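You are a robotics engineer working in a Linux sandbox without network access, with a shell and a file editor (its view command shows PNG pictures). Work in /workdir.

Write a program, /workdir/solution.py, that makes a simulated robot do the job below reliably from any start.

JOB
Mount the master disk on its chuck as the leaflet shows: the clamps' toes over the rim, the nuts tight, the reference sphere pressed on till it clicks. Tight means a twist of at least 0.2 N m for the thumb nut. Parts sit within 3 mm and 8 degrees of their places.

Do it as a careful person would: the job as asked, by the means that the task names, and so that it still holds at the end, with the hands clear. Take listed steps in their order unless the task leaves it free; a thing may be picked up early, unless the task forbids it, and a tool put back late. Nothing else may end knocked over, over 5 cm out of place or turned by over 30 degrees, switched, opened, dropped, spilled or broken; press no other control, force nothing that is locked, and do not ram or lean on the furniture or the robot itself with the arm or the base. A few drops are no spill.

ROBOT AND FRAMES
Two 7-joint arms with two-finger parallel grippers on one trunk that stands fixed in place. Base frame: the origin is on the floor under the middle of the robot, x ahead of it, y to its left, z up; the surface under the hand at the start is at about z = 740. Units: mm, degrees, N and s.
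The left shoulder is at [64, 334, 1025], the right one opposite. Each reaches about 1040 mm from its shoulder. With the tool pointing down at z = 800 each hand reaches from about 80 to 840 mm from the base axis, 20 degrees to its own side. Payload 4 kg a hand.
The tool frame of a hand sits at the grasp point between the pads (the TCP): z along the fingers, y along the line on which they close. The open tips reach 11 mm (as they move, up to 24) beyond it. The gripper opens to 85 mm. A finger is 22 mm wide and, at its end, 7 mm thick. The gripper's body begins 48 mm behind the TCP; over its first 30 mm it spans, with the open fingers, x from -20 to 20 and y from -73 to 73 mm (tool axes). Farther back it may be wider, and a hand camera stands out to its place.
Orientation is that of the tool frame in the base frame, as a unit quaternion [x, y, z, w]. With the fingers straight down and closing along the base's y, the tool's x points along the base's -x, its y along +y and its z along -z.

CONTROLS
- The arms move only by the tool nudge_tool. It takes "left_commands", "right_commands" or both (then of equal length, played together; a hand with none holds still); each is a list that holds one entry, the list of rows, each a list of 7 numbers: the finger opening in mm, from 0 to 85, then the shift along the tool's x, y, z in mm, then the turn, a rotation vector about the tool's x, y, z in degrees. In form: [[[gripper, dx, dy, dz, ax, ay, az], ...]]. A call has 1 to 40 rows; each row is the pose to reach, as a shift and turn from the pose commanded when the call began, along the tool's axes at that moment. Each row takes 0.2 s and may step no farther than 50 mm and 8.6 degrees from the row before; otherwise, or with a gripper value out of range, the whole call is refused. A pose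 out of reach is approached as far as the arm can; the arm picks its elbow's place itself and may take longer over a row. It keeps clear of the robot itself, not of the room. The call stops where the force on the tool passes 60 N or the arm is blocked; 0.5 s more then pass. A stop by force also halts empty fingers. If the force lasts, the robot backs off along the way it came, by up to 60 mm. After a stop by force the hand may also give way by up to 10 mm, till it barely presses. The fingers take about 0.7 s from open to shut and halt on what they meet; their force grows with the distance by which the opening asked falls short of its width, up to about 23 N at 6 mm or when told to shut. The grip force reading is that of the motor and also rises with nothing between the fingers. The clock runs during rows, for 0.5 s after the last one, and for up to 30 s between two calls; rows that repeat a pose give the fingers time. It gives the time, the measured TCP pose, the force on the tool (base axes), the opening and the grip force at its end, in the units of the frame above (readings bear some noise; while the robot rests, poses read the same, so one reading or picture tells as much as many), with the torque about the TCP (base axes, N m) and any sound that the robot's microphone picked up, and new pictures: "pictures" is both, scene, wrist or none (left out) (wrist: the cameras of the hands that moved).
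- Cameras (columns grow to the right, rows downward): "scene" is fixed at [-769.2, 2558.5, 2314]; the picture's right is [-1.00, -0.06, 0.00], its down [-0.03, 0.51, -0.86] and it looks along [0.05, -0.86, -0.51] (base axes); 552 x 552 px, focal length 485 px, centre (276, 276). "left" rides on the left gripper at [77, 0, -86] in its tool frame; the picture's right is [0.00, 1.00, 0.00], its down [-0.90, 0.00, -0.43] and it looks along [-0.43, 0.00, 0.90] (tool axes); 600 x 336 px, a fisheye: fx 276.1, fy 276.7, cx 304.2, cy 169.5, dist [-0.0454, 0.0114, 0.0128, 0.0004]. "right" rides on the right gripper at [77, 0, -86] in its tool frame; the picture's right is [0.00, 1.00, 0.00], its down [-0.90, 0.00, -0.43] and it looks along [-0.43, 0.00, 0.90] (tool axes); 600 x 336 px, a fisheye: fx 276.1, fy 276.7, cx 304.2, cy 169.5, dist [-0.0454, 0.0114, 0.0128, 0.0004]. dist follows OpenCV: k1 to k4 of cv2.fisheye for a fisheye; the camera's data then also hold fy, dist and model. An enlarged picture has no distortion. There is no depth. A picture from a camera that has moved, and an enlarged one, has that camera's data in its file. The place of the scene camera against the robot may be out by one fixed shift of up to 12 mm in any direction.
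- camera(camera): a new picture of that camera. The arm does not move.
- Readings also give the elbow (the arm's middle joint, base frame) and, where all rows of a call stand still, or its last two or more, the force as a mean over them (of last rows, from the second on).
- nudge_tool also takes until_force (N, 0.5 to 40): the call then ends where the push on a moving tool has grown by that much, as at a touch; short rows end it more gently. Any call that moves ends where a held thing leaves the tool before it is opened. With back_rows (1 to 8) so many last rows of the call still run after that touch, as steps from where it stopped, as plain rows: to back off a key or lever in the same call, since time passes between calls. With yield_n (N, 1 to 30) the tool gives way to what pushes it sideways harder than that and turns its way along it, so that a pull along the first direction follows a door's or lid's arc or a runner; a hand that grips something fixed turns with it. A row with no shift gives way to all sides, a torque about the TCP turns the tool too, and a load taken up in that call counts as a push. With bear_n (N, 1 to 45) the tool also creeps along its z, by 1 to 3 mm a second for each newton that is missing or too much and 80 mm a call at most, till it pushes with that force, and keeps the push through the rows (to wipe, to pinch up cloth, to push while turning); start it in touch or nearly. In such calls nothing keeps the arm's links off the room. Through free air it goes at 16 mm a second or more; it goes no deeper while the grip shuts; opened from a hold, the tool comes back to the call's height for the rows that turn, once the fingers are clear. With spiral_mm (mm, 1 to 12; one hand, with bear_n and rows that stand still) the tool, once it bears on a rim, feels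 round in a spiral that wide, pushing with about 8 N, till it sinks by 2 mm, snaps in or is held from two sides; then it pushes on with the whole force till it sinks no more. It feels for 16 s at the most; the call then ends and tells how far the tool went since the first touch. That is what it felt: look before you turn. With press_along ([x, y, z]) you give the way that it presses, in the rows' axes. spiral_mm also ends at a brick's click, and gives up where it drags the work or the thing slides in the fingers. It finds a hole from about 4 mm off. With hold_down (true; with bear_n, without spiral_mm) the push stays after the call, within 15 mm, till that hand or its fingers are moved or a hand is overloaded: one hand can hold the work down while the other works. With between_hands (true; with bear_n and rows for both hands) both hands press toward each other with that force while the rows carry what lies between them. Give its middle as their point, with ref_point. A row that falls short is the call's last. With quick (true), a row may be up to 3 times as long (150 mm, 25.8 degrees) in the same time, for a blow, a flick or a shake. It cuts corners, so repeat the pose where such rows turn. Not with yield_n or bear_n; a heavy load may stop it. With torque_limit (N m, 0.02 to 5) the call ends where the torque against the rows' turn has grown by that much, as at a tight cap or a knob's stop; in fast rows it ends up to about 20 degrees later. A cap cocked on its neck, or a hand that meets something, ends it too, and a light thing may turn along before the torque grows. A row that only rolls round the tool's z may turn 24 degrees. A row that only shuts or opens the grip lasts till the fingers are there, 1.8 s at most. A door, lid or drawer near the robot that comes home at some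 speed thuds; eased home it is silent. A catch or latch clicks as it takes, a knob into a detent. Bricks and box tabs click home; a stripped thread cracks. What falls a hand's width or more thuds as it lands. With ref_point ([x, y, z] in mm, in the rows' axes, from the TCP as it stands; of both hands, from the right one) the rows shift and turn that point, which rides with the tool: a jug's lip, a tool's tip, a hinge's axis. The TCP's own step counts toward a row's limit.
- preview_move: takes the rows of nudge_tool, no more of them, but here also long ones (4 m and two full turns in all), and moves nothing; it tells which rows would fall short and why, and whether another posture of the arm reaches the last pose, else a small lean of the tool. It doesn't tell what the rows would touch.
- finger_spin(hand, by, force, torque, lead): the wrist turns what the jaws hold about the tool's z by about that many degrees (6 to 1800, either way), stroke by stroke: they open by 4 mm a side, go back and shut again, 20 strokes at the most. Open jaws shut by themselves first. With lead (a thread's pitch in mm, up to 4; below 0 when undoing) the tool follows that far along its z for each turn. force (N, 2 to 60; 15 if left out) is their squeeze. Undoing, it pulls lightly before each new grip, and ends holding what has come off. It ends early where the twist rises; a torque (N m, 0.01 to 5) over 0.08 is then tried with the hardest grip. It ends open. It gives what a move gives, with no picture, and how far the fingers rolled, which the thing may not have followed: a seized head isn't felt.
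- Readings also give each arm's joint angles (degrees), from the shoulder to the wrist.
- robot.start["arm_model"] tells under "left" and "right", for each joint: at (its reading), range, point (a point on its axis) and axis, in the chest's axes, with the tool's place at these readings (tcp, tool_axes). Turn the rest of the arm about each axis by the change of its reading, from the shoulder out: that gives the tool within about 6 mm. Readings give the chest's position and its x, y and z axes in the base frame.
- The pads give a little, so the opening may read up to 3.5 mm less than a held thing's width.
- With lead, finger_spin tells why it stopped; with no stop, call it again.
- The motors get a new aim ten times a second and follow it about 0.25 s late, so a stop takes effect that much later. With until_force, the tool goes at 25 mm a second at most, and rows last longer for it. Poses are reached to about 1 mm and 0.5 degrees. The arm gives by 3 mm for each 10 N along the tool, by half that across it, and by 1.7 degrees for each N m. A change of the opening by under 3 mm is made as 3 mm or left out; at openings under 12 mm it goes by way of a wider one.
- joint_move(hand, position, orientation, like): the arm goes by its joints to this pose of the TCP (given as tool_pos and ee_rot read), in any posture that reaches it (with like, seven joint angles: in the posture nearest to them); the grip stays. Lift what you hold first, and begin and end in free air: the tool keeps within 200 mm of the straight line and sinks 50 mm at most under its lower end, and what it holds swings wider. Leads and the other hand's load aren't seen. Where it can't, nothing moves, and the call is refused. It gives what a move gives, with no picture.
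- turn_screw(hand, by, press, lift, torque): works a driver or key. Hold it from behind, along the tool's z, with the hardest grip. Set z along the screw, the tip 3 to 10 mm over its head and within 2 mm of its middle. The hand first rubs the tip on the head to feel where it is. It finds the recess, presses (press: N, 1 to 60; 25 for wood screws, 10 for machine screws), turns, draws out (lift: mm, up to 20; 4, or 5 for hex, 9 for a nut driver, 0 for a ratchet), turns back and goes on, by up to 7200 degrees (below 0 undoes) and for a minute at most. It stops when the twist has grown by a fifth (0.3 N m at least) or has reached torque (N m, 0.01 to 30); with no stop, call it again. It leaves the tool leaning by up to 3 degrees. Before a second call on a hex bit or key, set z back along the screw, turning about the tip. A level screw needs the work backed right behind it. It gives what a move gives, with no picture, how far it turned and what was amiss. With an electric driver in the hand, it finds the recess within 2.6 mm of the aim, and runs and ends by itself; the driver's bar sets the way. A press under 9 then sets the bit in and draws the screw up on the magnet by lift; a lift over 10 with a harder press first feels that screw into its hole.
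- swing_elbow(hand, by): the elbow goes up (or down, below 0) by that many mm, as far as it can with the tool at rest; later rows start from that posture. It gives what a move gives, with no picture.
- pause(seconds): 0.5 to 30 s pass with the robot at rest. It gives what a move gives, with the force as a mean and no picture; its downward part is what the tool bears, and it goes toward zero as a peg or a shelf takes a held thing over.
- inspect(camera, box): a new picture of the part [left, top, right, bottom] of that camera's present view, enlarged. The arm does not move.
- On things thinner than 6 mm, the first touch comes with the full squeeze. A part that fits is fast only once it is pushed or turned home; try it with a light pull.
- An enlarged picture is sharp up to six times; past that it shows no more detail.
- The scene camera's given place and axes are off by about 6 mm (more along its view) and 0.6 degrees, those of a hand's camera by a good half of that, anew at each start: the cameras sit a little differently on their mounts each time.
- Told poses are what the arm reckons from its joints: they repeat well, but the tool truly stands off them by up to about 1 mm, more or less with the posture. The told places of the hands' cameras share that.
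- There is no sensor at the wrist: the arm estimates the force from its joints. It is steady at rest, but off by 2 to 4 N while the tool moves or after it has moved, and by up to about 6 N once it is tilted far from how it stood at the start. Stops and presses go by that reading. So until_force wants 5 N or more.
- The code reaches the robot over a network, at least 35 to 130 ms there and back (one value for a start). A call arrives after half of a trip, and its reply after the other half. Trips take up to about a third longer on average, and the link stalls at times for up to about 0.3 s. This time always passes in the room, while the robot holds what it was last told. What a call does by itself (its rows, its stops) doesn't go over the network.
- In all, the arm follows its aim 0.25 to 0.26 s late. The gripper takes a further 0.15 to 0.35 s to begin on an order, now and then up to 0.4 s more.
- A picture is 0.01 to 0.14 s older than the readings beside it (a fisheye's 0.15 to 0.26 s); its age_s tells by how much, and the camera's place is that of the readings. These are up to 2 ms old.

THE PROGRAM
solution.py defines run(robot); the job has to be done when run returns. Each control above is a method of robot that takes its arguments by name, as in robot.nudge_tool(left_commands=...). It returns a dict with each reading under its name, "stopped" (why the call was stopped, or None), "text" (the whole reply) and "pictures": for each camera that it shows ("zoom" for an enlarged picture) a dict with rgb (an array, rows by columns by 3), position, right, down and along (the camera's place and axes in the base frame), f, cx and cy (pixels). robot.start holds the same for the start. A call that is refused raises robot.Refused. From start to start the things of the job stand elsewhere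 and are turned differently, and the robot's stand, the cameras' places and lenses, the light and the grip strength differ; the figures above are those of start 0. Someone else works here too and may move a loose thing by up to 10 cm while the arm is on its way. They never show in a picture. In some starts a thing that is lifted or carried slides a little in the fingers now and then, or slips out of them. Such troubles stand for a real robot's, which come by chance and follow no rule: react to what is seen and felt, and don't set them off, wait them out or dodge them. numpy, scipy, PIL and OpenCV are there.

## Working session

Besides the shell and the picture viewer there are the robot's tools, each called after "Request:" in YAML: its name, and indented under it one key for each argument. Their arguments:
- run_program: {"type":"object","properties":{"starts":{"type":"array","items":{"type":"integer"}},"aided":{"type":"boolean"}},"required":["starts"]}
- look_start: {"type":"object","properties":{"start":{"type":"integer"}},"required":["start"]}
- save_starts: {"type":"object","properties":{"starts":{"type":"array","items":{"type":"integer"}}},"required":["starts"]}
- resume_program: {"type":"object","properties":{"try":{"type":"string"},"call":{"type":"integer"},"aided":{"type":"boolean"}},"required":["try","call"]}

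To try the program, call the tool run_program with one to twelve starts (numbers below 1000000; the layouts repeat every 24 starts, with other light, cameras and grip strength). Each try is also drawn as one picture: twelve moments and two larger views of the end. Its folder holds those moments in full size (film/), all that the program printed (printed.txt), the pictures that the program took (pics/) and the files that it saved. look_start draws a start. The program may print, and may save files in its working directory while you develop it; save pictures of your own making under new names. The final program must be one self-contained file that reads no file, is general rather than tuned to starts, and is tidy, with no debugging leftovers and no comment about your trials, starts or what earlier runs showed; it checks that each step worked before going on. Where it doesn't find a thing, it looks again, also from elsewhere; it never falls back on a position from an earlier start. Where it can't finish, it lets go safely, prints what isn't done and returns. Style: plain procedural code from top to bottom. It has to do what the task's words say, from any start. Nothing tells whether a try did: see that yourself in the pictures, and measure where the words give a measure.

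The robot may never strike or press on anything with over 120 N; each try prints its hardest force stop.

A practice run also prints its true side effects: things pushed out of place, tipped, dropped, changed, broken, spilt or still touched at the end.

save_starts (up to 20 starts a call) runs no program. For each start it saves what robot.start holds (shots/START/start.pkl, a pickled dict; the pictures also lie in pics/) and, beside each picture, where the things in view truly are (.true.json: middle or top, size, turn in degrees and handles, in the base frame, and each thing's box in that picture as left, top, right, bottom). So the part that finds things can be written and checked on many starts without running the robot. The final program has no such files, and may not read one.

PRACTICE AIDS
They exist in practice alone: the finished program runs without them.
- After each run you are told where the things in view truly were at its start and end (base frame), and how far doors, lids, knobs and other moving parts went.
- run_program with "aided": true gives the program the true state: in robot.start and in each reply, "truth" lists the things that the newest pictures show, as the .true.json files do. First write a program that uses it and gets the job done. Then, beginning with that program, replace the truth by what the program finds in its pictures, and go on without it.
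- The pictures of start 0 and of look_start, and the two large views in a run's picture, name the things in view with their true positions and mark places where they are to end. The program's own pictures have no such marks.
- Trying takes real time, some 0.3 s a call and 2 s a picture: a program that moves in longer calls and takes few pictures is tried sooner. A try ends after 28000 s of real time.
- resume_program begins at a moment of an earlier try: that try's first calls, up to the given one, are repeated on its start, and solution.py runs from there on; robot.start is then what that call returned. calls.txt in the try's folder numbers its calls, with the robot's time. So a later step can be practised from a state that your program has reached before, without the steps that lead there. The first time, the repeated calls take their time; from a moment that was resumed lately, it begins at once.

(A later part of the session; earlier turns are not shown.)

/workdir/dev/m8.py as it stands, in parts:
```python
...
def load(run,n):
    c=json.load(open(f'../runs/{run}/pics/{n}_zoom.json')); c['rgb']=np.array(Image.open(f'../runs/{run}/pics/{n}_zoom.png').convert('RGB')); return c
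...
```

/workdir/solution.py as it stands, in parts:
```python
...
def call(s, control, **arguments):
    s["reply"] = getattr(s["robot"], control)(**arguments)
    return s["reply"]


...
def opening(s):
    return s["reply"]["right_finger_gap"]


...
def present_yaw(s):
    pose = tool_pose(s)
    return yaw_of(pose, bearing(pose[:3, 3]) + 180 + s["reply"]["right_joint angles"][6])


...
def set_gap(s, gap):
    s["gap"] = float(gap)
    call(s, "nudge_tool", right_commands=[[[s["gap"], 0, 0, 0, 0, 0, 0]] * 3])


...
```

```bash
cd /workdir; cat src/e_pick.py src/f_mount.py src/t_dev.py src/t_run1.py
```

```text
# ---------------------------------------------------------------- picking up

def mounted_shapes(s):
    return [(SHAPES[kind], s["plate"] @ seat) for kind, seat in s["mounted"]]


def leaflet_points(s):
    if s["leaflet"] is None:
        return np.zeros((0, 3))
    return apply(s["leaflet"], [(0.53 * z, y, z) for z in range(0, 266, 5) for y in range(-210, 211, 6)])


def obstacles(s, own=None):
    """Points on everything that the hand must not touch. own is the outline of what it is to take."""
    spots = cells()[s["maps"]["clutter"] > 0.5]
    if own is not None:
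        spots = spots[KDTree(own[:, :2]).query(spots)[0] > 9]
    points = [np.c_[spots, np.full(len(spots), s["bench"] + height)] for height in (8, 27)]
    points += [apply(pose, thing["edges"][::3, :3]) for thing, pose in [(SHAPES["plate"], s["plate"]), *mounted_shapes(s)]]
    return np.vstack([*points, leaflet_points(s)])


def clearance(tool, gap, points):
    """How far the hand at this pose stays from the points."""
    local = apply(inv(tool), points)
    local = local[np.linalg.norm(local[:, :2], axis=1) < 125]
    return min((local @ planes[:, :3].T + planes[:, 3]).max(1).min(initial=50)
               for planes in fingers_shape(gap)["planes"] + HAND["planes"])


def rating(tool, gap, points):
    """Rates a tool pose by its clearance, and a little by how comfortable it is for the wrist."""
    turn = yaw_of(tool) - bearing(tool[:3, 3])
    return min(clearance(tool, gap, points), 12) - 3 * (not 15 < turn < 335) - 0.004 * abs(turn - 50)


def grasp(kind, place, yaw, pitch=0.0, lift=0.0):
    """Tool pose that takes the part at this place."""
    tool, part = downward((0, 0, 0), yaw, pitch), PARTS[kind]
    tips = np.array([0, 0, part["tips"] + lift + 11 * abs(np.sin(np.radians(pitch)))])
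    return place @ at(tool, tips - finger_reach(part["width"]) * tool[:3, 2])


def open_gap(kind):
    return PARTS[kind]["width"] + 10


def plan_grasp(s, kind, place, lie, seat=None):
    """The best of the ways to take a part, and its clearance. A leaning hand is the last resort."""
    points = obstacles(s, apply(place @ lie, SHAPES[kind]["edges"][:, :3]))
    is_round = kind != "clamp" and lean(lie) < 1
    options = []
    for yaw in range(0, 360, 10 if is_round else 180):
        for pitch, lift, cost in ((0, 0, 0), (0, 6, 5), (25, 0, 9), (-25, 0, 9)):
            if lift and kind != "clamp":
                continue
            tool = grasp(kind, place, yaw, pitch, lift)
            score = rating(tool, open_gap(kind), points) - cost
            if seat is not None and not is_round and not pitch:
                score += (rating(s["plate"] @ seat @ inv(place) @ tool, open_gap(kind), leaflet_points(s)) - 12) / 2
            options.append((score, tool))
    tool = max(options, key=lambda option: option[0])[1]
    return tool, clearance(tool, open_gap(kind), points)


def fit_loose(s, view, kind, spot):
    """Finds a part on the bench near a spot. Gives its place (a pose on the bench), the way it lies
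    in that (a pose in the place) and the fit's support."""
    lies = [np.eye(4), ON_SIDE] if kind == "sphere" else [np.eye(4)]
    covers = [(SHAPES["plate"], s["plate"]), *mounted_shapes(s)]
    best = (None, None, 0.0)
    for lie in lies:
        is_round = kind != "clamp" and lean(lie) < 1
        heights = (0, 4, 8) if kind == "disk" else (0,)
        guesses = [frame((*spot[:2], s["bench"] + height), (0, 0, yaw)) @ lie
                   for height in heights for yaw in range(0, 360, 360 if is_round else 10)]
        spread = (4, 4, 4, 6, 6, 0.01) if kind == "disk" else (4, 4, 0.4, 0.3, 0.3, 0.01 if is_round else 8)
        pose, support = best_fit(view, kind, search(view, kind, guesses, 20, 1.25, covers)[:3], spread, covers=covers,
                                 reaches=(20, 14, 8, 5, 3, 2, 2) if kind == "disk" else (6, 4, 3, 2, 2))
        if support > best[2]:
            best = (pose @ inv(lie), lie, support)
    return best


def hover_and_fit(s, kind, spot):
    """Looks down on a spot of the bench from where the hand has room."""
    points = leaflet_points(s)
    poses = [above(s, downward((spot[0] - back, spot[1], 0), bearing(spot) + turn))
             for back in (0, 30, 60) for turn in (50, 20, 90, 310, 270)]
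    travel(s, next((pose for pose in poses if clearance(pose, 50, points) > 15), poses[-5]))
    return fit_loose(s, look(s), kind, spot)


def find_part(s, kind, seat):
    """Finds a loose part that can be taken, looking afresh where it isn't at the expected place."""
    refuted = []
    for attempt in range(6):
        crowded = []
        for spot in candidates(s, kind):
            if any(np.linalg.norm(spot - other) < 15 for other in refuted):
                continue
            place, lie, support = hover_and_fit(s, kind, spot)
            if support < 0.55:
                refuted.append(spot)
                break
            room = plan_grasp(s, kind, place, lie, seat)[1]
            if room > 1:
                return place, lie
            crowded.append((room, place, lie))
        if crowded:
            return max(crowded, key=lambda entry: entry[0])[1:]
        if attempt == 3:
            refuted = []
        survey(s, (40, -40, 0)[attempt % 3])
        map_loose_things(s)
    raise Setback(f"no {kind} is to be seen")


def take(s, kind, tool, pose):
    """Goes down on a part that is at this pose, grips it, and lifts it."""
    set_gap(s, open_gap(kind))
    travel(s, above(s, tool))
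    go(s, raised(tool, 34), step=15)
    stopped = move(s, tool, step=4, until_force=10)
    if stopped and (tool_pose(s) - tool)[2, 3] > 2.5:
        raise Setback(f"the fingers met something above the {kind}")
    set_gap(s, 0)
    if not -4.5 < opening(s) - PARTS[kind]["width"] < 1.5:
        set_gap(s, open_gap(kind))
        raise Setback(f"the fingers didn't close on the {kind}")
    s["held"], s["grip"] = kind, inv(tool_pose(s)) @ pose
    s["grip"][1, 3] = 0
    wipe(s, KDTree(apply(pose, SHAPES[kind]["edges"][:, :3])[:, :2]).query(cells(), distance_upper_bound=15)[0] < 12)
    rise(s)


def pick(s, kind, seat=None):
    """Finds a part and takes it, after a last look from right above it. Gives the way it lies."""
    set_gap(s, 50)
    place, lie = find_part(s, kind, seat)
    tool, _ = plan_grasp(s, kind, place, lie, seat)
    travel(s, above(s, tool))
    seen, seen_lie, support = fit_loose(s, look(s), kind, place[:3, 3])
    if support < 0.55 or lean(seen_lie) != lean(lie):
        raise Setback(f"the {kind} isn't where it was")
    if kind != "clamp" and lean(lie) < 1:
        seen = seen @ spin(heading(place[:3, 0]) - heading(seen[:3, 0]))
    take(s, kind, seen @ inv(place) @ tool, seen @ lie)
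    return lie


# ---------------------------------------------------------------- mounting

def measure_grip(s, view):
    """Measures how the part sits in the fingers, also where it has slid in them."""
    kind, tool = s["held"], view["tool"]
    axes = tool[:3, [0, 2, 1]] * (1, 1, -1)
    twist = 1.5 if kind == "clamp" else 0.01
    pose, support = refine(view, kind, tool @ s["grip"], (1.5, 0.15, 0.4, 0.7, twist, 1.0), axes=axes)
    if support < 0.7:
        middle = frame((0, 0, 15))
        guesses = [tool @ middle @ frame(turn=(0, tilt, 0)) @ inv(middle) @ s["grip"] for tilt in range(-24, 25, 6)]
        slid, slid_support = best_fit(view, kind, search(view, kind, guesses, 12, 0.8, axes=axes)[:3],
                                      (3, 3, 0.4, 0.7, twist, 5), axes=axes)
        if slid_support > support + 0.08:
            pose, support = slid, slid_support
    if support < 0.45:
        raise Setback(f"the {kind} isn't to be seen in the fingers")
    s["grip"] = inv(tool) @ pose


def measure_plate(s, view, kind, pose):
    """The plate's pose as the arm reckons it from where it is, seen past the part at this pose."""
    covers = [(SHAPES[kind], pose), *mounted_shapes(s)]
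    pose, support = refine(view, "plate", s["plate"], (1.5, 1.5, 0.4, 0.15, 0.15, 0.2), covers)
    if support < 0.5:
        raise Setback("the plate isn't where it was")
    return pose


def holding_pose(s, seat):
    """Tool pose that has the held part on a seat. A round part may be turned as suits the wrist."""
    tool = seat @ inv(s["grip"])
    if s["held"] != "clamp":
        tool = seat @ spin(bearing(seat[:3, 3]) + 50 - yaw_of(tool)) @ inv(s["grip"])
    return tool


def bring_over(s, seat):
    """Brings the held part just over its pin. Gives the tool's pose for the part fully home."""
    entry = PARTS[s["held"]]["entry"]
    goal = holding_pose(s, s["plate"] @ seat)
    travel(s, raised(goal, entry + 22))
    view = look(s)
    measure_grip(s, view)
    goal = holding_pose(s, measure_plate(s, view, s["held"], view["tool"] @ s["grip"]) @ seat)
    settle(s, raised(goal, entry + 3))
    return goal


def let_go(s):
    kind, s["held"] = s["held"], None
    set_gap(s, open_gap(kind))
    rise(s)


def seat_part(s, seat):
    """Lowers the held part on to its seat and lets go of it."""
    for attempt in range(4):
        goal = bring_over(s, seat)
        move(s, raised(goal, -4), step=2, until_force=10)
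        if attempt and (tool_pose(s) - goal)[2, 3] > 2:
            call(s, "nudge_tool", right_commands=[[[s["gap"], 0, 0, 0, 0, 0, 0]] * 2], bear_n=10, spiral_mm=3)
            move(s, at(tool_pose(s), (*tool_pose(s)[:2, 3], goal[2, 3] - 4)), step=2, until_force=10)
        if (tool_pose(s) - goal)[2, 3] < 2:
            return let_go(s)
    raise Setback(f"the {s['held']} doesn't go home")


def is_seated(s, kind, seat):
    """Looks whether a part sits on its seat."""
    view = look(s)
    target = measure_plate(s, view, kind, s["plate"] @ seat) @ seat
    covers = [(SHAPES["plate"], s["plate"]), *mounted_shapes(s)]
    pose, support = refine(view, kind, target, (1, 1, 1.5, 1, 1, 3 if kind == "clamp" else 0.01), covers)
    off = inv(target) @ pose
    return support > 0.5 and np.linalg.norm(off[:3, 3]) < 1.8 and np.linalg.norm(turn_of(off)) < 5


import pickle,time,sys
LOG=[]; CK={}
def P(*a): print(*[np.round(x,2).tolist() if isinstance(x,(np.ndarray,np.floating,float)) else x for x in a])
def dev(robot):
    class R:
        start=robot.start
        def __getattr__(self,n):
            def f(**k):
                o=getattr(robot,n)(**k); CK['n']=CK.get('n',0)+1
                if o.get('truth'): CK['truth']=o['truth']
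                extra={a:b for a,b in o.items() if not a.startswith(('left','right','chest')) and a not in('clock','stopped','text','pictures','truth') and b}
                if o.get('stopped') or extra or n=='finger_spin' or 'spiral_mm' in k:
                    P('  #',CK['n'],n,o.get('stopped'),extra,'pos',o.get('right_tool_pos'),'F',o.get('right_force'),'gap',o.get('right_finger_gap'))
                return o
            return f
    G=globals()
    def wrap(name,after):
        f0=G[name]
        def f(*a,**k):
            try: r=f0(*a,**k)
            except Setback as e: P('  !',name,e); raise
            after(r,*a,**k); return r
        G[name]=f
    def lk(v,s,box=WORK_BOX):
        v['id']=len(LOG); v['fits']=[]
        LOG.append({k:v[k] for k in v if k!='covers'}|dict(gap=opening(s),call=CK['n'],truth=CK.get('truth'),held=s['held'],grip=s['grip'],mounted=list(s['mounted']),plate=s['plate']))
    wrap('look',lk)
    def rf(r,view,kind,guess,*a,**k):
        if 'fits' in view: view['fits'].append((kind,r[0],r[1],guess))
    wrap('refine',rf)
    def sup(v,kind): return max([f[2] for f in v['fits'] if f[0]==kind],default=0.)
    wrap('fit_loose',lambda r,s,v,kind,spot: P(' v',v['id'],'loose',kind,None if r[0] is None else r[0][:3,3],None if r[0] is None else turn_of(r[0]).round(),r[2]))
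    wrap('measure_grip',lambda r,s,v: P(' v',v['id'],'grip',s['grip'][:3,3],'was',LOG[v['id']]['grip'][:3,3],'tilt',s['grip'][:2,2]*57.3,sup(v,s['held']),'gap',opening(s)))
    wrap('measure_plate',lambda r,s,v,*a: P(' v',v['id'],'plate',(r-s['plate'])[:3,3],sup(v,'plate')))
    wrap('bring_over',lambda r,s,seat: P(' goal',r[:3,3],'off',(tool_pose(s)-r)[:3,3],'call',CK['n']))
    def st(r,s,kind,seat):
        v=LOG[-1]; f=v['fits'][-1]; o=inv(f[3])@f[1]; P(' seated',kind,r,o[:3,3],turn_of(o),f[2],'call',CK['n'],'t',s['reply']['clock'])
    wrap('is_seated',st)
    m0=G['measure_grip']
    def mg(s,v):
        u=project(v,apply(v['tool']@s['grip'],(0,0,13))); c=project(dict(LOG[0],eye=v['eye']),apply(v['tool']@s['grip'],(0,0,13)))
        if CK.get('zoom'): look(s,[int(c[0]-55),int(c[1]-55),int(c[0]+55),int(c[1]+55)])
        return m0(s,v)
    G['measure_grip']=mg
    wrap('survey',lambda r,s,shift=0: P(' survey',shift))
    return R()
def dump(s):
    for v in LOG:
        for k in [k for k in v if isinstance(k,tuple)]: del v[k]
        v['rgb']=cv2.imencode('.jpg',v['rgb'],[cv2.IMWRITE_JPEG_QUALITY,97,cv2.IMWRITE_JPEG_SAMPLING_FACTOR,cv2.IMWRITE_JPEG_SAMPLING_FACTOR_444])[1]
    pickle.dump(dict(log=LOG,**{k:s.get(k) for k in('mount','plate','leaflet','bench')}),open('log.pkl','wb'))
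def run(robot):
    s=begin(dev(robot))
    CK['zoom']=1
    try:
        park_left_hand(s); find_plate(s)
        for kind,seat in [('rest',p) for p in PINS]+[('disk',frame((0,0,29)))]+[('clamp',p) for p in STUDS]:
            P(kind); pick(s,kind,seat); seat_part(s,seat); is_seated(s,kind,seat); s['mounted'].append((kind,seat))
        seat=STUDS[1]@frame((0,0,27)); pick(s,'nut',seat); goal=bring_over(s,seat)
        move(s,raised(goal,0),step=1,until_force=6); P('nut down',(tool_pose(s)-goal)[:3,3],CK['n'])
        look(s)
        for i in range(3):
            o=call(s,'finger_spin',hand='right',by=1800,lead=1,torque=0.3,force=15)
            P(o['text'][-400:]); P((tool_pose(s)-goal)[:3,3],o['right_joint angles'],o['clock']); look(s)
        let_go(s); is_seated(s,'nut',seat)
    except Setback as e: P('SETBACK',e)
    finally: dump(s)
```

```bash
cd /workdir; ls start0/pics pics | head -80; cat dev/viz.py dev/ov.py; tail -12 runs/015_start1/calls.txt | cut -c1-400; tail -20 runs/015_start1/printed.txt | cut -c1-300
```

```text
pics:
leaf_a.png
leaf_b.png
m0.png
m1.png

start0/pics:
000_left.json
000_left.png
000_right.json
000_right.png
000_scene.json
000_scene.png
import os; os.environ['OMP_NUM_THREADS']='1'
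import sys,pickle,glob,numpy as np,cv2
from PIL import Image
np.set_printoptions(precision=2,suppress=True,linewidth=160)
for f in sorted(glob.glob('/workdir/src/[a-r]_*.py')): exec(compile(open(f).read(),f,'exec'))
def draw(view,items,scale=1,gamma=0.7,covers=()):
    im=(255*(view['rgb']/255.)**gamma).astype(np.uint8)
    im=cv2.resize(im,None,fx=scale,fy=scale,interpolation=cv2.INTER_CUBIC)
    cols=[(255,0,0),(0,255,0),(255,0,255),(0,255,255),(255,255,0)]
    for i,(kind,pose) in enumerate(items):
        if pose is None: continue
        e,p,n=visible_edges(view,kind,pose,covers)
        for u in (p+0.5)*scale-0.5:
            cv2.circle(im,(int(round(u[0]*16)),int(round(u[1]*16))),8,cols[i%5],-1,cv2.LINE_AA,4)
    return im
def fingers(gap):
    tip=finger_reach(gap)
    return shape([np.array([(x,s*(gap/2+dy),z) for x in(-11,11) for dy in (0,6.6) for z in (tip-34.5,tip)]) for s in (1,-1)],step=1.0)
# ov.py run cols scale ids...   overlays of the best fits
exec(open('/workdir/dev/viz.py').read())
def views(d):
    L=pickle.load(open(d+'/log.pkl','rb'))
    for v in L['log']:
        v['rgb']=cv2.imdecode(v['rgb'],1); v['covers']=[(fingers_shape(round(v['gap'])),v['tool'])]
    return L
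def overlay(v):
    best={}
    for k,p,sup,g in v['fits']:
        if sup>=best.get(k,(None,-1))[1]: best[k]=(p,sup)
    cov=[(SHAPES[k],v['plate']@p) for k,p in v['mounted']]+([(SHAPES[v['held']],best[v['held']][0])] if v['held'] in best else [])
    im=draw(v,[(k,p) for k,(p,_) in best.items()],covers=cov)
    im=cv2.resize(im,(600,600)) if im.shape[0]!=600 else im
    cv2.putText(im,f"{v['id']} "+' '.join(f'{k} {x[1]:.2f}' for k,x in best.items()),(5,25),0,.8,(255,255,0),2)
    return im
def sheet(ims,cols,scale,out='/workdir/pics/m0.png'):
    while len(ims)%cols: ims.append(ims[0]*0)
    a=np.vstack([np.hstack(ims[i:i+cols]) for i in range(0,len(ims),cols)])
    Image.fromarray(cv2.resize(a,None,fx=scale,fy=scale,interpolation=cv2.INTER_AREA)).save(out)
if __name__=='__main__':
    L=views(glob.glob('/workdir/runs/'+sys.argv[1])[0])
    sheet([overlay(L['log'][int(i)]) for i in sys.argv[4:]],int(sys.argv[2]),float(sys.argv[3]))
250 385.7 s pause
251 385.8 s inspect
252 387.2 s nudge_tool
253 392.0 s nudge_tool
254 394.0 s nudge_tool
255 395.7 s nudge_tool
256 396.5 s nudge_tool
257 397.5 s pause
258 397.6 s inspect
259 399.4 s nudge_tool
260 402.6 s nudge_tool
261 403.8 s nudge_tool
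 v 39 plate [-0.32, -0.14, 0.05] 0.6
 goal [553.21, -376.85, 787.06] off [0.49, -0.05, 39.14] call 193
  # 194 nudge_tool stopped in row 22 (right hand): the force on the tool changed by as much as was asked; the commanded pose now lies on the row's line, as far along as the tool got {'stopped in row 22 (right hand)': "the force on the tool changed by as much as was asked; the commanded pose now lies
 v 41 plate [0.13, 0.17, 0.0] 0.57
 seated clamp True [-0.35, 0.25, 0.09] [-0.3, -0.54, 0.45] 0.79 call 198 t 310.8
clamp
 v 42 loose clamp [604.92, -616.66, 740.38] [0.0, -0.0, 131.0] 0.17
 survey 40
 v 49 loose clamp [634.87, -630.38, 740.34] [-0.0, 0.0, -139.0] 0.75
 v 50 loose clamp [634.73, -630.72, 740.32] [0.0, 0.0, -139.0] 0.89
 v 51 grip [-0.48, -0.04, 32.6] was [-0.59, 0.0, 32.59] tilt [-0.52, 0.13] 0.84 gap 20.0
 v 51 plate [-0.11, -0.0, -0.08] 0.77
 goal [561.08, -517.05, 787.91] off [-0.18, 0.15, 37.89] call 243
  # 244 nudge_tool stopped in row 11 (right hand): the force on the tool changed by as much as was asked; the commanded pose now lies on the row's line, as far along as the tool got {'stopped in row 11 (right hand)': "the force on the tool changed by as much as was asked; the commanded pose now lies
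 v 53 grip [-0.42, -0.05, 32.61] was [-0.48, -0.04, 32.6] tilt [-0.65, 0.13] 0.85 gap 20.0
 v 53 plate [-0.15, -0.3, -0.07] 0.77
 goal [561.02, -517.36, 787.92] off [-0.22, 0.36, 37.98] call 252
 v 55 plate [-0.01, -0.02, -0.09] 0.72
 seated clamp True [0.1, 0.4, -0.09] [-0.04, -0.23, -0.13] 0.79 call 258 t 397.5
SETBACK a move didn't arrive: out of reach
```

View /workdir/start0/pics/000_right.png

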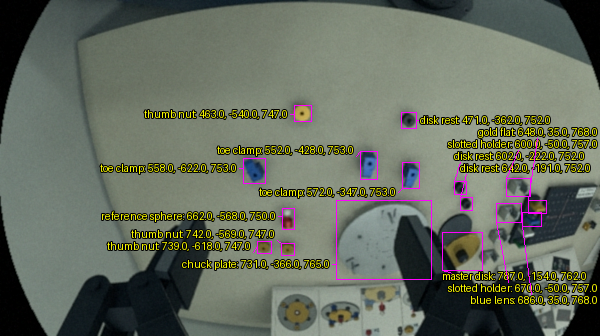

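View /workdir/pics/leaf_a.png

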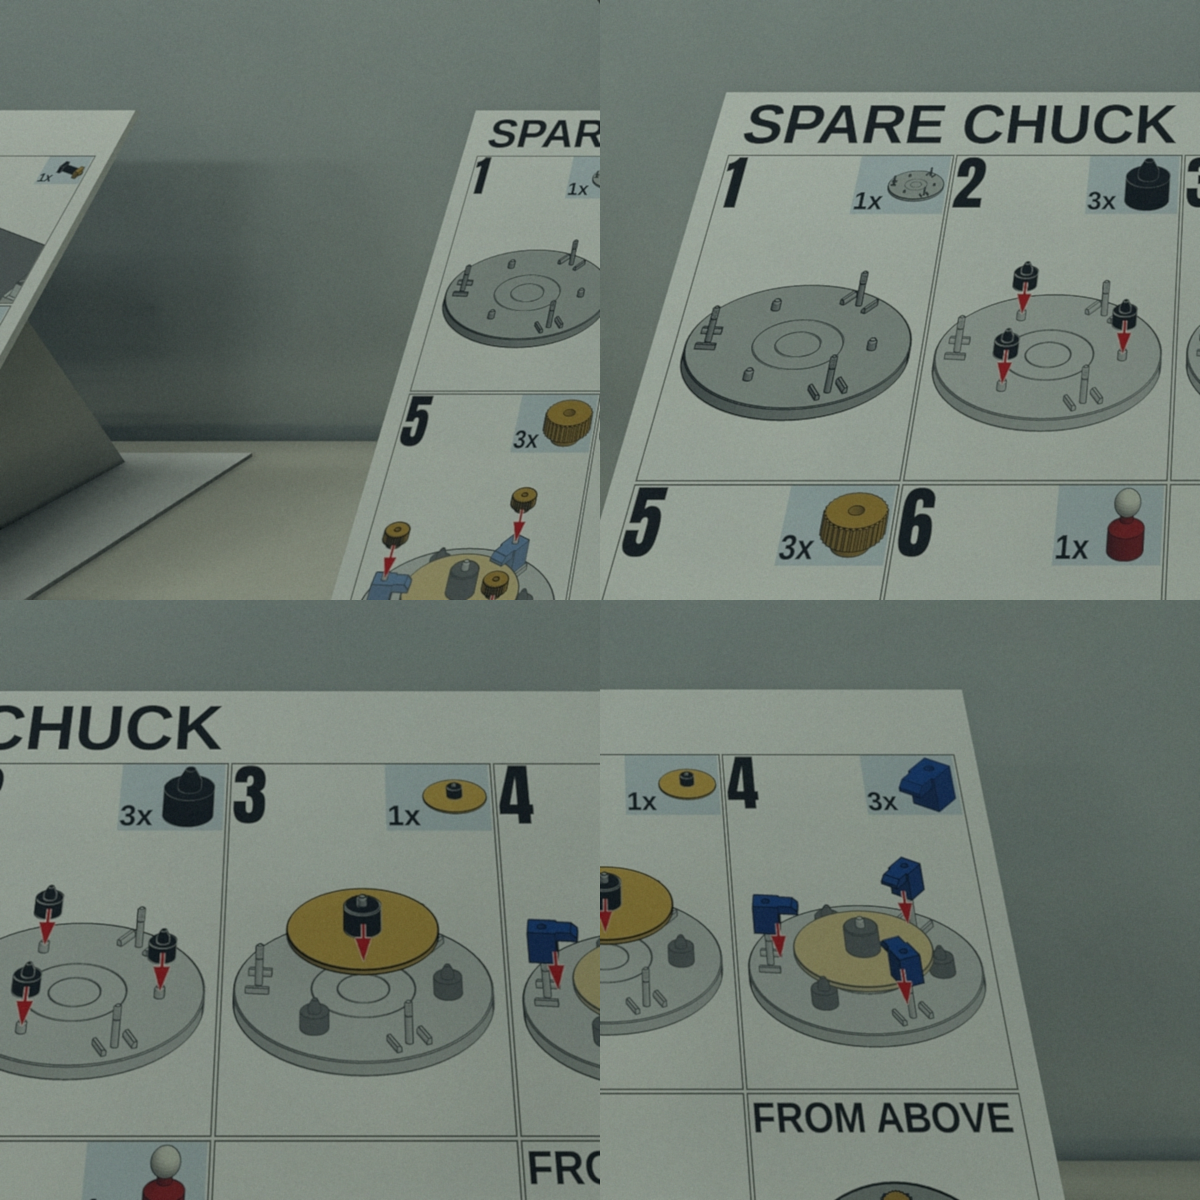

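View /workdir/pics/leaf_b.png

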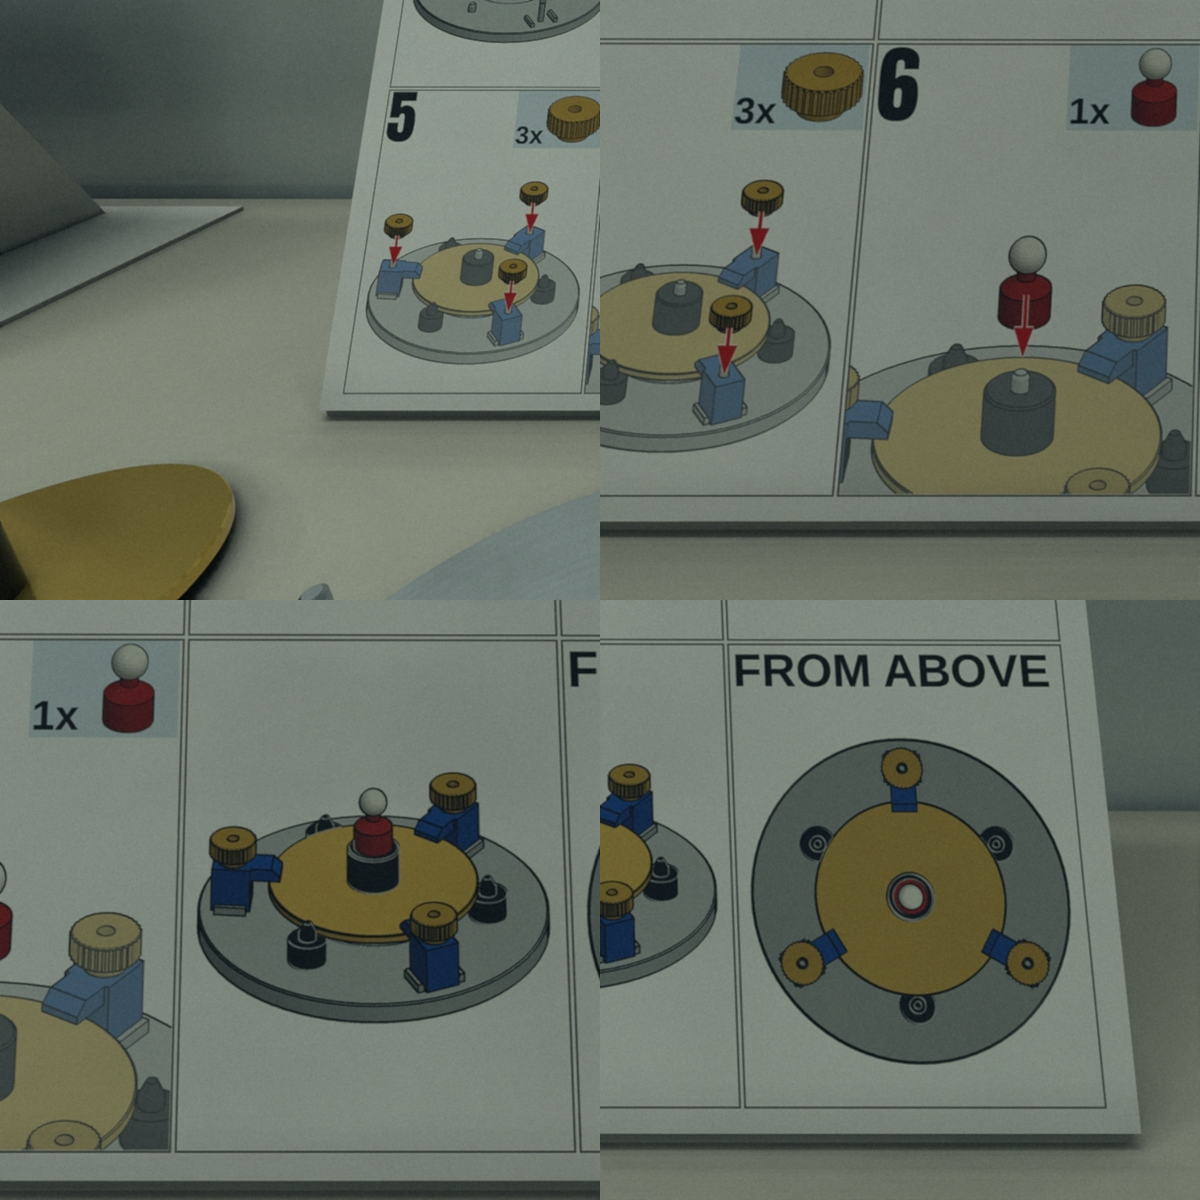

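```bash
cd /workdir; ls runs/015_start4; tail -28 runs/015_start4/calls.txt; tail -22 runs/015_start4/printed.txt | cut -c1-700
```

```text
calls.txt
film
film.png
log.pkl
pics
printed.txt
solution.py
235 353.7 s nudge_tool
236 354.9 s nudge_tool
237 357.2 s nudge_tool
238 359.0 s nudge_tool
239 361.0 s nudge_tool
240 363.9 s nudge_tool
241 364.6 s nudge_tool
242 365.7 s pause
243 365.8 s inspect
244 366.9 s pause
245 366.9 s inspect
246 368.2 s nudge_tool
247 370.0 s nudge_tool
248 371.1 s pause
249 371.1 s inspect
250 431.6 s finger_spin
251 432.7 s pause
252 432.8 s inspect
253 492.6 s finger_spin
254 493.7 s pause
255 493.8 s inspect
256 560.4 s finger_spin
257 561.5 s pause
258 561.5 s inspect
259 562.7 s nudge_tool
260 563.9 s nudge_tool
261 565.0 s pause
262 565.0 s inspect
right_joint angles: [21.5, 54.1, 45.8, 79.9, -41.2, 63.1, -161.4]
right_elbow: [381.8, -211.0, 1268.1]
chest position: [-0.0, -0.0, 1024.8]
chest axes: [[1.0, 0.0, 0.0], [0.0, 1.0, 0.0], [0.0, 0.0, 1.0]]
fingers rolled: 720.0
strokes: 5
[0.09, 0.11, 3.21] [21.5, 54.1, 45.8, 79.9, -41.2, 63.1, -161.4] 492.6
  # 256 finger_spin the twist at the wrist rose to the torque asked for {'fingers rolled': 681.0, 'strokes': 6} pos [624.3, -348.1, 811.3] F [-1.0, 0.6, -1.3] gap 38.4
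[-0.91, 0.45, -1.23]
right_ft_torque: [-0.18, -0.28, 0.06]
right_finger_gap: 38.4
right_grip_force: 0.0
right_joint angles: [10.9, 48.8, 24.3, 80.1, -22.9, 55.3, -82.7]
right_elbow: [373.9, -274.9, 1299.9]
chest position: [-0.0, -0.0, 1024.8]
chest axes: [[1.0, 0.0, 0.0], [0.0, 1.0, 0.0], [0.0, 0.0, 1.0]]
fingers rolled: 681.0
strokes: 6
stopped: the twist at the wrist rose to the torque asked for
[-0.41, -0.69, 2.51] [10.9, 48.8, 24.3, 80.1, -22.9, 55.3, -82.7] 560.4
 v 55 plate [0.22, -0.29, -0.12] 0.88
 seated nut True [0.13, -0.05, -0.08] [0.13, 0.0, 0.0] 0.82 call 262 t 565.0
```

```bash
cd /workdir; cat > src/t_tq.py <<'E'
def run(robot):
    s=begin2(robot)
    o=call(s,'pause',seconds=1); print(o['right_ft_torque'],o['right_force'])
    set_gap(s,0)
    o=call(s,'pause',seconds=1); print('gripped',o['right_ft_torque'],o['right_force'],opening(s),o['right_grip_force'])
    y0=present_yaw(s)
    for k in range(24):
        call(s,'nudge_tool',right_commands=[[[0,0,0,0,0,0,2]]*3])
        r=s['reply']
        print(k,round(present_yaw(s)-y0,1),r['right_ft_torque'],r['right_force'],r['stopped'],{a:b for a,b in r.items() if 'sound' in a or 'heard' in a})
    set_gap(s,40)
    o=call(s,'pause',seconds=1); print(o['text'])
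def begin2(robot):
    return {"robot": robot, "reply": robot.start, "gap": 38.4}
E
cat src/[a-r]_*.py src/t_tq.py > solution.py
```

```text
(no output)
```

Request:
resume_program:
  try: "015_start4"
  call: 256

```text
start 4: the program ran to its end; ended at 596 s after 29 calls; force stops 0; side effects: none; picture: runs/016_start4/film.png
truly, at the start (base frame, mm): chuck plate middle [674.0, -412.0, 765.0], turned -82.0 degrees; disk rest middle [518.0, -185.0, 752.0], turned 46.0 degrees; disk rest middle [472.0, -257.0, 752.0], turned -103.0 degrees; disk rest middle [570.0, -238.0, 752.0], turned 94.0 degrees; master disk middle [715.0, -175.0, 765.0], turned 176.0 degrees; toe clamp middle [445.0, -366.0, 753.0], turned 157.0 degrees; toe clamp middle [526.0, -281.0, 753.0], turned -76.0 degrees; toe clamp middle [689.0, -603.0, 753.0], turned 144.0 degrees; thumb nut middle [549.0, -614.0, 747.0], turned -124.0 degrees; thumb nut middle [661.0, -676.0, 747.0], turned -75.0 degrees; thumb nut middle [409.0, -603.0, 747.0], turned -43.0 degrees; reference sphere middle [407.0, -488.0, 750.0], turned 121.0 degrees; slotted holder middle [550.0, -50.0, 757.0], turned -90.0 degrees; gold flat middle [598.0, 35.0, 768.0], turned -90.0 degrees; blue lens middle [636.0, 35.0, 768.0], turned -90.0 degrees; slotted holder middle [620.0, -50.0, 757.0], turned -90.0 degrees
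truly, at the end (base frame, mm): chuck plate middle [674.0, -412.0, 765.0], turned -82.0 degrees; disk rest middle [699.0, -351.0, 768.0], turned 25.0 degrees; disk rest middle [609.0, -420.0, 768.0], turned -131.0 degrees; disk rest middle [714.0, -464.0, 768.0], turned 73.0 degrees; master disk middle [674.0, -412.0, 787.0], turned 129.0 degrees; toe clamp middle [746.0, -402.0, 769.0], turned 7.0 degrees; toe clamp middle [646.0, -479.0, 769.0], turned -112.0 degrees; toe clamp middle [630.0, -354.0, 769.0], turned 128.0 degrees; thumb nut middle [549.0, -614.0, 747.0], turned -124.0 degrees; thumb nut middle [661.0, -676.0, 747.0], turned -75.0 degrees; thumb nut middle [625.0, -348.0, 790.0], turned -30.0 degrees; reference sphere middle [407.0, -488.0, 750.0], turned 121.0 degrees; disk pad middle [668.0, -175.0, 744.0], turned 97.0 degrees; leaflet middle [919.0, -400.0, 873.0], turned -90.0 degrees; slotted holder middle [620.0, -50.0, 757.0], turned -90.0 degrees; slotted holder middle [690.0, -50.0, 757.0], turned -90.0 degrees
[-0.16, -0.27, 0.07] [-1.0, 0.6, -1.3]
gripped [-0.12, -0.03, 0.08] [0.0, 0.5, -1.2] 25.2 31.0
0 -1.6 [-0.43, -0.48, 0.09] [0.0, 1.0, -1.4] None {}
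1 -3.5 [-0.38, -0.27, 0.29] [0.2, 0.3, -1.8] None {}
2 -5.6 [-0.27, -0.04, 0.21] [-0.1, 1.1, 0.3] None {}
3 -7.5 [-0.24, -0.11, 0.15] [-0.3, 0.7, 1.0] None {}
4 -9.6 [-0.09, 0.02, 0.05] [1.3, -0.7, 0.3] None {}
5 -11.8 [-0.17, -0.16, 0.11] [-0.7, 0.0, 0.4] None {}
6 -13.7 [0.09, 0.15, 0.12] [1.7, -0.1, 0.1] None {}
7 -15.8 [-0.23, 0.01, 0.19] [-0.1, -0.1, -0.9] None {}
8 -17.6 [-0.03, -0.26, -0.05] [0.3, -1.0, -1.2] None {}
9 -19.9 [-0.01, -0.24, 0.2] [-1.1, 0.1, 0.8] None {}
10 -21.7 [-0.09, 0.15, 0.1] [-0.3, -0.1, -0.3] None {}
11 -23.9 [-0.17, 0.02, 0.17] [-0.9, 0.1, -0.6] None {}
12 -25.8 [-0.25, -0.19, 0.02] [-1.0, 0.6, 0.6] None {}
13 -28.0 [-0.16, -0.32, 0.07] [1.1, -0.6, -0.9] None {}
14 -30.0 [-0.14, -0.29, 0.01] [-1.8, -0.1, -1.0] None {}
15 -31.8 [0.03, -0.18, -0.01] [-0.6, 0.5, -1.4] None {}
16 -33.4 [-0.12, -0.19, 0.16] [-1.9, 1.2, -0.9] None {}
17 -35.4 [-0.31, -0.44, 0.3] [-1.1, 0.4, 0.2] None {}
18 -37.4 [-0.34, -0.27, 0.26] [-0.9, 0.2, -1.2] None {}
19 -39.5 [-0.37, -0.24, 0.28] [-1.4, 1.3, 0.9] None {}
20 -41.6 [0.0, -0.33, 0.17] [0.7, -0.5, -0.6] None {}
21 -43.9 [-0.32, 0.05, 0.19] [0.2, 0.5, 1.0] None {}
22 -45.7 [-0.13, -0.07, 0.11] [1.5, -0.1, -0.6] None {}
23 -47.7 [-0.24, -0.02, 0.22] [0.9, -0.1, 0.5] None {}
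clock: 596.3
left_tool_pos: [420.3, 260.3, 1069.8]
left_ee_rot: [0.0, 1.0, 0.0, 0.0]
left_force: [0.5, -1.6, 1.1]
left_mean force: [0.59, -1.64, 1.05]
left_ft_torque: [0.17, 0.29, 0.0]
left_finger_gap: 85.2
left_grip_force: 0.1
left_joint angles: [14.0, 7.9, 3.9, 93.5, -0.5, 78.6, 169.9]
left_elbow: [118.2, 321.0, 1442.0]
right_tool_pos: [624.7, -347.8, 810.6]
right_ee_rot: [-0.261, 0.965, 0.004, 0.008]
right_force: [1.5, -0.2, 0.3]
right_mean force: [1.52, -0.2, 0.31]
right_ft_torque: [-0.08, 0.1, 0.08]
right_finger_gap: 40.0
right_grip_force: 0.1
right_joint angles: [16.8, 51.1, 35.8, 80.6, -33.3, 58.3, -123.4]
right_elbow: [376.9, -241.1, 1285.9]
chest position: [-0.0, -0.0, 1024.8]
chest axes: [[1.0, 0.0, 0.0], [0.0, 1.0, 0.0], [0.0, 0.0, 1.0]]
```

```bash
cd /workdir; cat > src/t_tq.py <<'E'
def nut(robot):
    t=robot.camera(camera='right')['truth']
    t=[x for x in t if 'nut' in str(x.get('name',x))]
    return min(t,key=lambda x:abs(x['middle'][2]-790))
def run(robot):
    s=begin2(robot)
    print(nut(robot))
    set_gap(s,0)
    print('gripped',opening(s),s['reply']['right_grip_force'],{k:v for k,v in nut(robot).items() if k in('turn','middle','turned')})
    y0=present_yaw(s)
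    for k,lim in enumerate([0.1,0.1,0.15,0.2,0.25,0.3,0.4,0.5]):
        call(s,'nudge_tool',right_commands=[[[0,0,0,0,0,0,a] for a in range(1,16)]],torque_limit=lim)
        r=s['reply']
        print(lim,round(present_yaw(s)-y0,1),r['right_ft_torque'],r['right_force'],(r['stopped'] or '')[:90],{k:v for k,v in nut(robot).items() if k in('turn','middle','turned')})
        set_gap(s,34); set_gap(s,0)
    set_gap(s,40)
def begin2(robot):
    return {"robot": robot, "reply": robot.start, "gap": 38.4}
E
cat src/[a-r]_*.py src/t_tq.py > solution.py; python3 -c "
import pickle
L=pickle.load(open('runs/015_start4/log.pkl','rb'))
for v in L['log'][-6:]:
    print(v['id'],v['call'],[x for x in v['truth'] if 'nut' in str(x)])
"
```

```text
50 245 [{'name': 'thumb nut', 'centre': [549.0, -614.0, 747.0], 'size': [26.0, 26.0, 15.0], 'yaw': -124.0, 'tilt': 0, 'foot_top_z': [740.0, 755.0]}, {'name': 'thumb nut', 'centre': [661.0, -676.0, 747.0], 'size': [26.0, 26.0, 15.0], 'yaw': -75.0, 'tilt': 0, 'foot_top_z': [740.0, 755.0]}, {'name': 'thumb nut', 'centre': [625.0, -348.0, 820.0], 'size': [26.0, 26.0, 15.0], 'yaw': -4.0, 'tilt': 1, 'foot_top_z': [812.0, 827.0]}]
51 249 [{'name': 'thumb nut', 'centre': [549.0, -614.0, 747.0], 'size': [26.0, 26.0, 15.0], 'yaw': -124.0, 'tilt': 0, 'foot_top_z': [740.0, 755.0]}, {'name': 'thumb nut', 'centre': [661.0, -676.0, 747.0], 'size': [26.0, 26.0, 15.0], 'yaw': -75.0, 'tilt': 0, 'foot_top_z': [740.0, 755.0]}, {'name': 'thumb nut', 'centre': [624.0, -348.0, 796.0], 'size': [26.0, 26.0, 15.0], 'yaw': -3.0, 'tilt': 0, 'foot_top_z': [789.0, 804.0]}]
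52 252 [{'name': 'thumb nut', 'centre': [549.0, -614.0, 747.0], 'size': [26.0, 26.0, 15.0], 'yaw': -124.0, 'tilt': 0, 'foot_top_z': [740.0, 755.0]}, {'name': 'thumb nut', 'centre': [661.0, -676.0, 747.0], 'size': [26.0, 26.0, 15.0], 'yaw': -75.0, 'tilt': 0, 'foot_top_z': [740.0, 755.0]}, {'name': 'thumb nut', 'centre': [624.0, -348.0, 794.0], 'size': [26.0, 26.0, 15.0], 'yaw': -60.0, 'tilt': 0, 'foot_top_z': [787.0, 802.0]}]
53 255 [{'name': 'thumb nut', 'centre': [549.0, -614.0, 747.0], 'size': [26.0, 26.0, 15.0], 'yaw': -124.0, 'tilt': 0, 'foot_top_z': [740.0, 755.0]}, {'name': 'thumb nut', 'centre': [661.0, -676.0, 747.0], 'size': [26.0, 26.0, 15.0], 'yaw': -75.0, 'tilt': 0, 'foot_top_z': [740.0, 755.0]}, {'name': 'thumb nut', 'centre': [625.0, -348.0, 792.0], 'size': [26.0, 26.0, 15.0], 'yaw': -58.0, 'tilt': 0, 'foot_top_z': [785.0, 800.0]}]
54 258 [{'name': 'thumb nut', 'centre': [549.0, -614.0, 747.0], 'size': [26.0, 26.0, 15.0], 'yaw': -124.0, 'tilt': 0, 'foot_top_z': [740.0, 755.0]}, {'name': 'thumb nut', 'centre': [661.0, -676.0, 747.0], 'size': [26.0, 26.0, 15.0], 'yaw': -75.0, 'tilt': 0, 'foot_top_z': [740.0, 755.0]}, {'name': 'thumb nut', 'centre': [625.0, -348.0, 790.0], 'size': [26.0, 26.0, 15.0], 'yaw': -26.0, 'tilt': 0, 'foot_top_z': [783.0, 798.0]}]
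55 262 [{'name': 'thumb nut', 'centre': [549.0, -614.0, 747.0], 'size': [26.0, 26.0, 15.0], 'yaw': -124.0, 'tilt': 0, 'foot_top_z': [740.0, 755.0]}, {'name': 'thumb nut', 'centre': [661.0, -676.0, 747.0], 'size': [26.0, 26.0, 15.0], 'yaw': -75.0, 'tilt': 0, 'foot_top_z': [740.0, 755.0]}, {'name': 'thumb nut', 'centre': [625.0, -348.0, 790.0], 'size': [26.0, 26.0, 15.0], 'yaw': -26.0, 'tilt': 0, 'foot_top_z': [783.0, 798.0]}]
```

Request:
resume_program:
  try: "015_start4"
  call: 256
  aided: true

```text
start 4: the program crashed; ended at 560 s after 1 calls; force stops 0; side effects: none; picture: runs/017_start4/film.png
truly, at the start (base frame, mm): chuck plate middle [674.0, -412.0, 765.0], turned -82.0 degrees; disk rest middle [518.0, -185.0, 752.0], turned 46.0 degrees; disk rest middle [472.0, -257.0, 752.0], turned -103.0 degrees; disk rest middle [570.0, -238.0, 752.0], turned 94.0 degrees; master disk middle [715.0, -175.0, 765.0], turned 176.0 degrees; toe clamp middle [445.0, -366.0, 753.0], turned 157.0 degrees; toe clamp middle [526.0, -281.0, 753.0], turned -76.0 degrees; toe clamp middle [689.0, -603.0, 753.0], turned 144.0 degrees; thumb nut middle [549.0, -614.0, 747.0], turned -124.0 degrees; thumb nut middle [661.0, -676.0, 747.0], turned -75.0 degrees; thumb nut middle [409.0, -603.0, 747.0], turned -43.0 degrees; reference sphere middle [407.0, -488.0, 750.0], turned 121.0 degrees; slotted holder middle [550.0, -50.0, 757.0], turned -90.0 degrees; gold flat middle [598.0, 35.0, 768.0], turned -90.0 degrees; blue lens middle [636.0, 35.0, 768.0], turned -90.0 degrees; slotted holder middle [620.0, -50.0, 757.0], turned -90.0 degrees
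truly, at the end (base frame, mm): chuck plate middle [674.0, -412.0, 765.0], turned -82.0 degrees; disk rest middle [699.0, -351.0, 768.0], turned 25.0 degrees; disk rest middle [609.0, -420.0, 768.0], turned -131.0 degrees; disk rest middle [714.0, -464.0, 768.0], turned 73.0 degrees; master disk middle [674.0, -412.0, 787.0], turned 129.0 degrees; toe clamp middle [746.0, -402.0, 769.0], turned 7.0 degrees; toe clamp middle [646.0, -479.0, 769.0], turned -112.0 degrees; toe clamp middle [630.0, -354.0, 769.0], turned 128.0 degrees; thumb nut middle [549.0, -614.0, 747.0], turned -124.0 degrees; thumb nut middle [625.0, -348.0, 790.0], turned -26.0 degrees; reference sphere middle [407.0, -488.0, 750.0], turned 121.0 degrees; disk pad middle [668.0, -175.0, 744.0], turned 97.0 degrees; leaflet middle [919.0, -400.0, 873.0], turned -90.0 degrees; slotted holder middle [620.0, -50.0, 757.0], turned -90.0 degrees; slotted holder middle [690.0, -50.0, 757.0], turned -90.0 degrees; slotted holder middle [550.0, -50.0, 757.0], turned -90.0 degrees
Traceback (most recent call last):
  File "solution.py", line 888, in run
    print(nut(robot))
          ~~~^^^^^^^
  File "solution.py", line 885, in nut
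    return min(t,key=lambda x:abs(x['middle'][2]-790))
  File "solution.py", line 885, in <lambda>
    return min(t,key=lambda x:abs(x['middle'][2]-790))
                                  ~^^^^^^^^^^
KeyError: 'middle'
```

```bash
cd /workdir; sed -i "s/x\['middle'\]/x['centre']/; s/('turn','middle','turned')/('yaw','centre')/g" src/t_tq.py; cat src/[a-r]_*.py src/t_tq.py > solution.py
```

```text
(no output)
```

Request:
resume_program:
  try: "015_start4"
  call: 256
  aided: true

```text
start 4: the program ran to its end; ended at 604 s after 36 calls; force stops 0; side effects: none; picture: runs/018_start4/film.png
truly, at the start (base frame, mm): chuck plate middle [674.0, -412.0, 765.0], turned -82.0 degrees; disk rest middle [518.0, -185.0, 752.0], turned 46.0 degrees; disk rest middle [472.0, -257.0, 752.0], turned -103.0 degrees; disk rest middle [570.0, -238.0, 752.0], turned 94.0 degrees; master disk middle [715.0, -175.0, 765.0], turned 176.0 degrees; toe clamp middle [445.0, -366.0, 753.0], turned 157.0 degrees; toe clamp middle [526.0, -281.0, 753.0], turned -76.0 degrees; toe clamp middle [689.0, -603.0, 753.0], turned 144.0 degrees; thumb nut middle [549.0, -614.0, 747.0], turned -124.0 degrees; thumb nut middle [661.0, -676.0, 747.0], turned -75.0 degrees; thumb nut middle [409.0, -603.0, 747.0], turned -43.0 degrees; reference sphere middle [407.0, -488.0, 750.0], turned 121.0 degrees; slotted holder middle [550.0, -50.0, 757.0], turned -90.0 degrees; gold flat middle [598.0, 35.0, 768.0], turned -90.0 degrees; blue lens middle [636.0, 35.0, 768.0], turned -90.0 degrees; slotted holder middle [620.0, -50.0, 757.0], turned -90.0 degrees
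truly, at the end (base frame, mm): chuck plate middle [674.0, -412.0, 765.0], turned -82.0 degrees; disk rest middle [699.0, -351.0, 768.0], turned 25.0 degrees; disk rest middle [609.0, -420.0, 768.0], turned -131.0 degrees; disk rest middle [714.0, -464.0, 768.0], turned 73.0 degrees; master disk middle [674.0, -412.0, 787.0], turned 129.0 degrees; toe clamp middle [746.0, -402.0, 769.0], turned 7.0 degrees; toe clamp middle [646.0, -479.0, 769.0], turned -112.0 degrees; toe clamp middle [630.0, -354.0, 769.0], turned 128.0 degrees; thumb nut middle [549.0, -614.0, 747.0], turned -124.0 degrees; thumb nut middle [625.0, -348.0, 790.0], turned -28.0 degrees; reference sphere middle [407.0, -488.0, 750.0], turned 121.0 degrees; disk pad middle [668.0, -175.0, 744.0], turned 97.0 degrees; leaflet middle [919.0, -400.0, 873.0], turned -90.0 degrees; slotted holder middle [620.0, -50.0, 757.0], turned -90.0 degrees; slotted holder middle [690.0, -50.0, 757.0], turned -90.0 degrees; slotted holder middle [550.0, -50.0, 757.0], turned -90.0 degrees
{'name': 'thumb nut', 'centre': [625.0, -348.0, 790.0], 'size': [26.0, 26.0, 15.0], 'yaw': -26.0, 'tilt': 0, 'foot_top_z': [783.0, 798.0]}
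gripped 25.2 30.8 {'centre': [625.0, -348.0, 790.0], 'yaw': -26.0}
0.1 -0.3 [-0.18, -0.17, -0.1] [-0.2, 0.1, -0.7] stopped in row 2 (right hand): the torque grew by the amount asked; the commanded pose is  {'centre': [625.0, -348.0, 790.0], 'yaw': -26.0}
0.1 -0.5 [-0.33, -0.11, -0.06] [-1.6, 1.3, 0.6] stopped in row 2 (right hand): the torque grew by the amount asked; the commanded pose is  {'centre': [625.0, -348.0, 790.0], 'yaw': -26.0}
0.15 -0.6 [-0.34, -0.13, -0.25] [-1.2, 1.4, 0.8] stopped in row 3 (right hand): the torque grew by the amount asked; the commanded pose is  {'centre': [625.0, -348.0, 790.0], 'yaw': -26.0}
0.2 -1.1 [-0.3, 0.0, -0.2] [-0.5, 1.2, 1.1] stopped in row 3 (right hand): the torque grew by the amount asked; the commanded pose is  {'centre': [625.0, -348.0, 790.0], 'yaw': -26.0}
0.25 -0.9 [-0.25, -0.24, -0.15] [0.3, 0.7, 0.1] stopped in row 2 (right hand): the torque grew by the amount asked; the commanded pose is  {'centre': [625.0, -348.0, 790.0], 'yaw': -26.0}
0.3 -1.9 [-0.26, -0.09, -0.08] [-0.4, 0.8, 1.1] stopped in row 3 (right hand): the torque grew by the amount asked; the commanded pose is  {'centre': [625.0, -348.0, 790.0], 'yaw': -26.0}
0.4 -3.1 [-0.12, -0.09, -0.07] [0.6, -0.2, 0.0] stopped in row 3 (right hand): the torque grew by the amount asked; the commanded pose is  {'centre': [625.0, -348.0, 790.0], 'yaw': -26.0}
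0.5 -17.4 [-0.49, -0.17, 0.15] [0.4, 1.6, -0.5]  {'centre': [625.0, -348.0, 790.0], 'yaw': -28.0}
```

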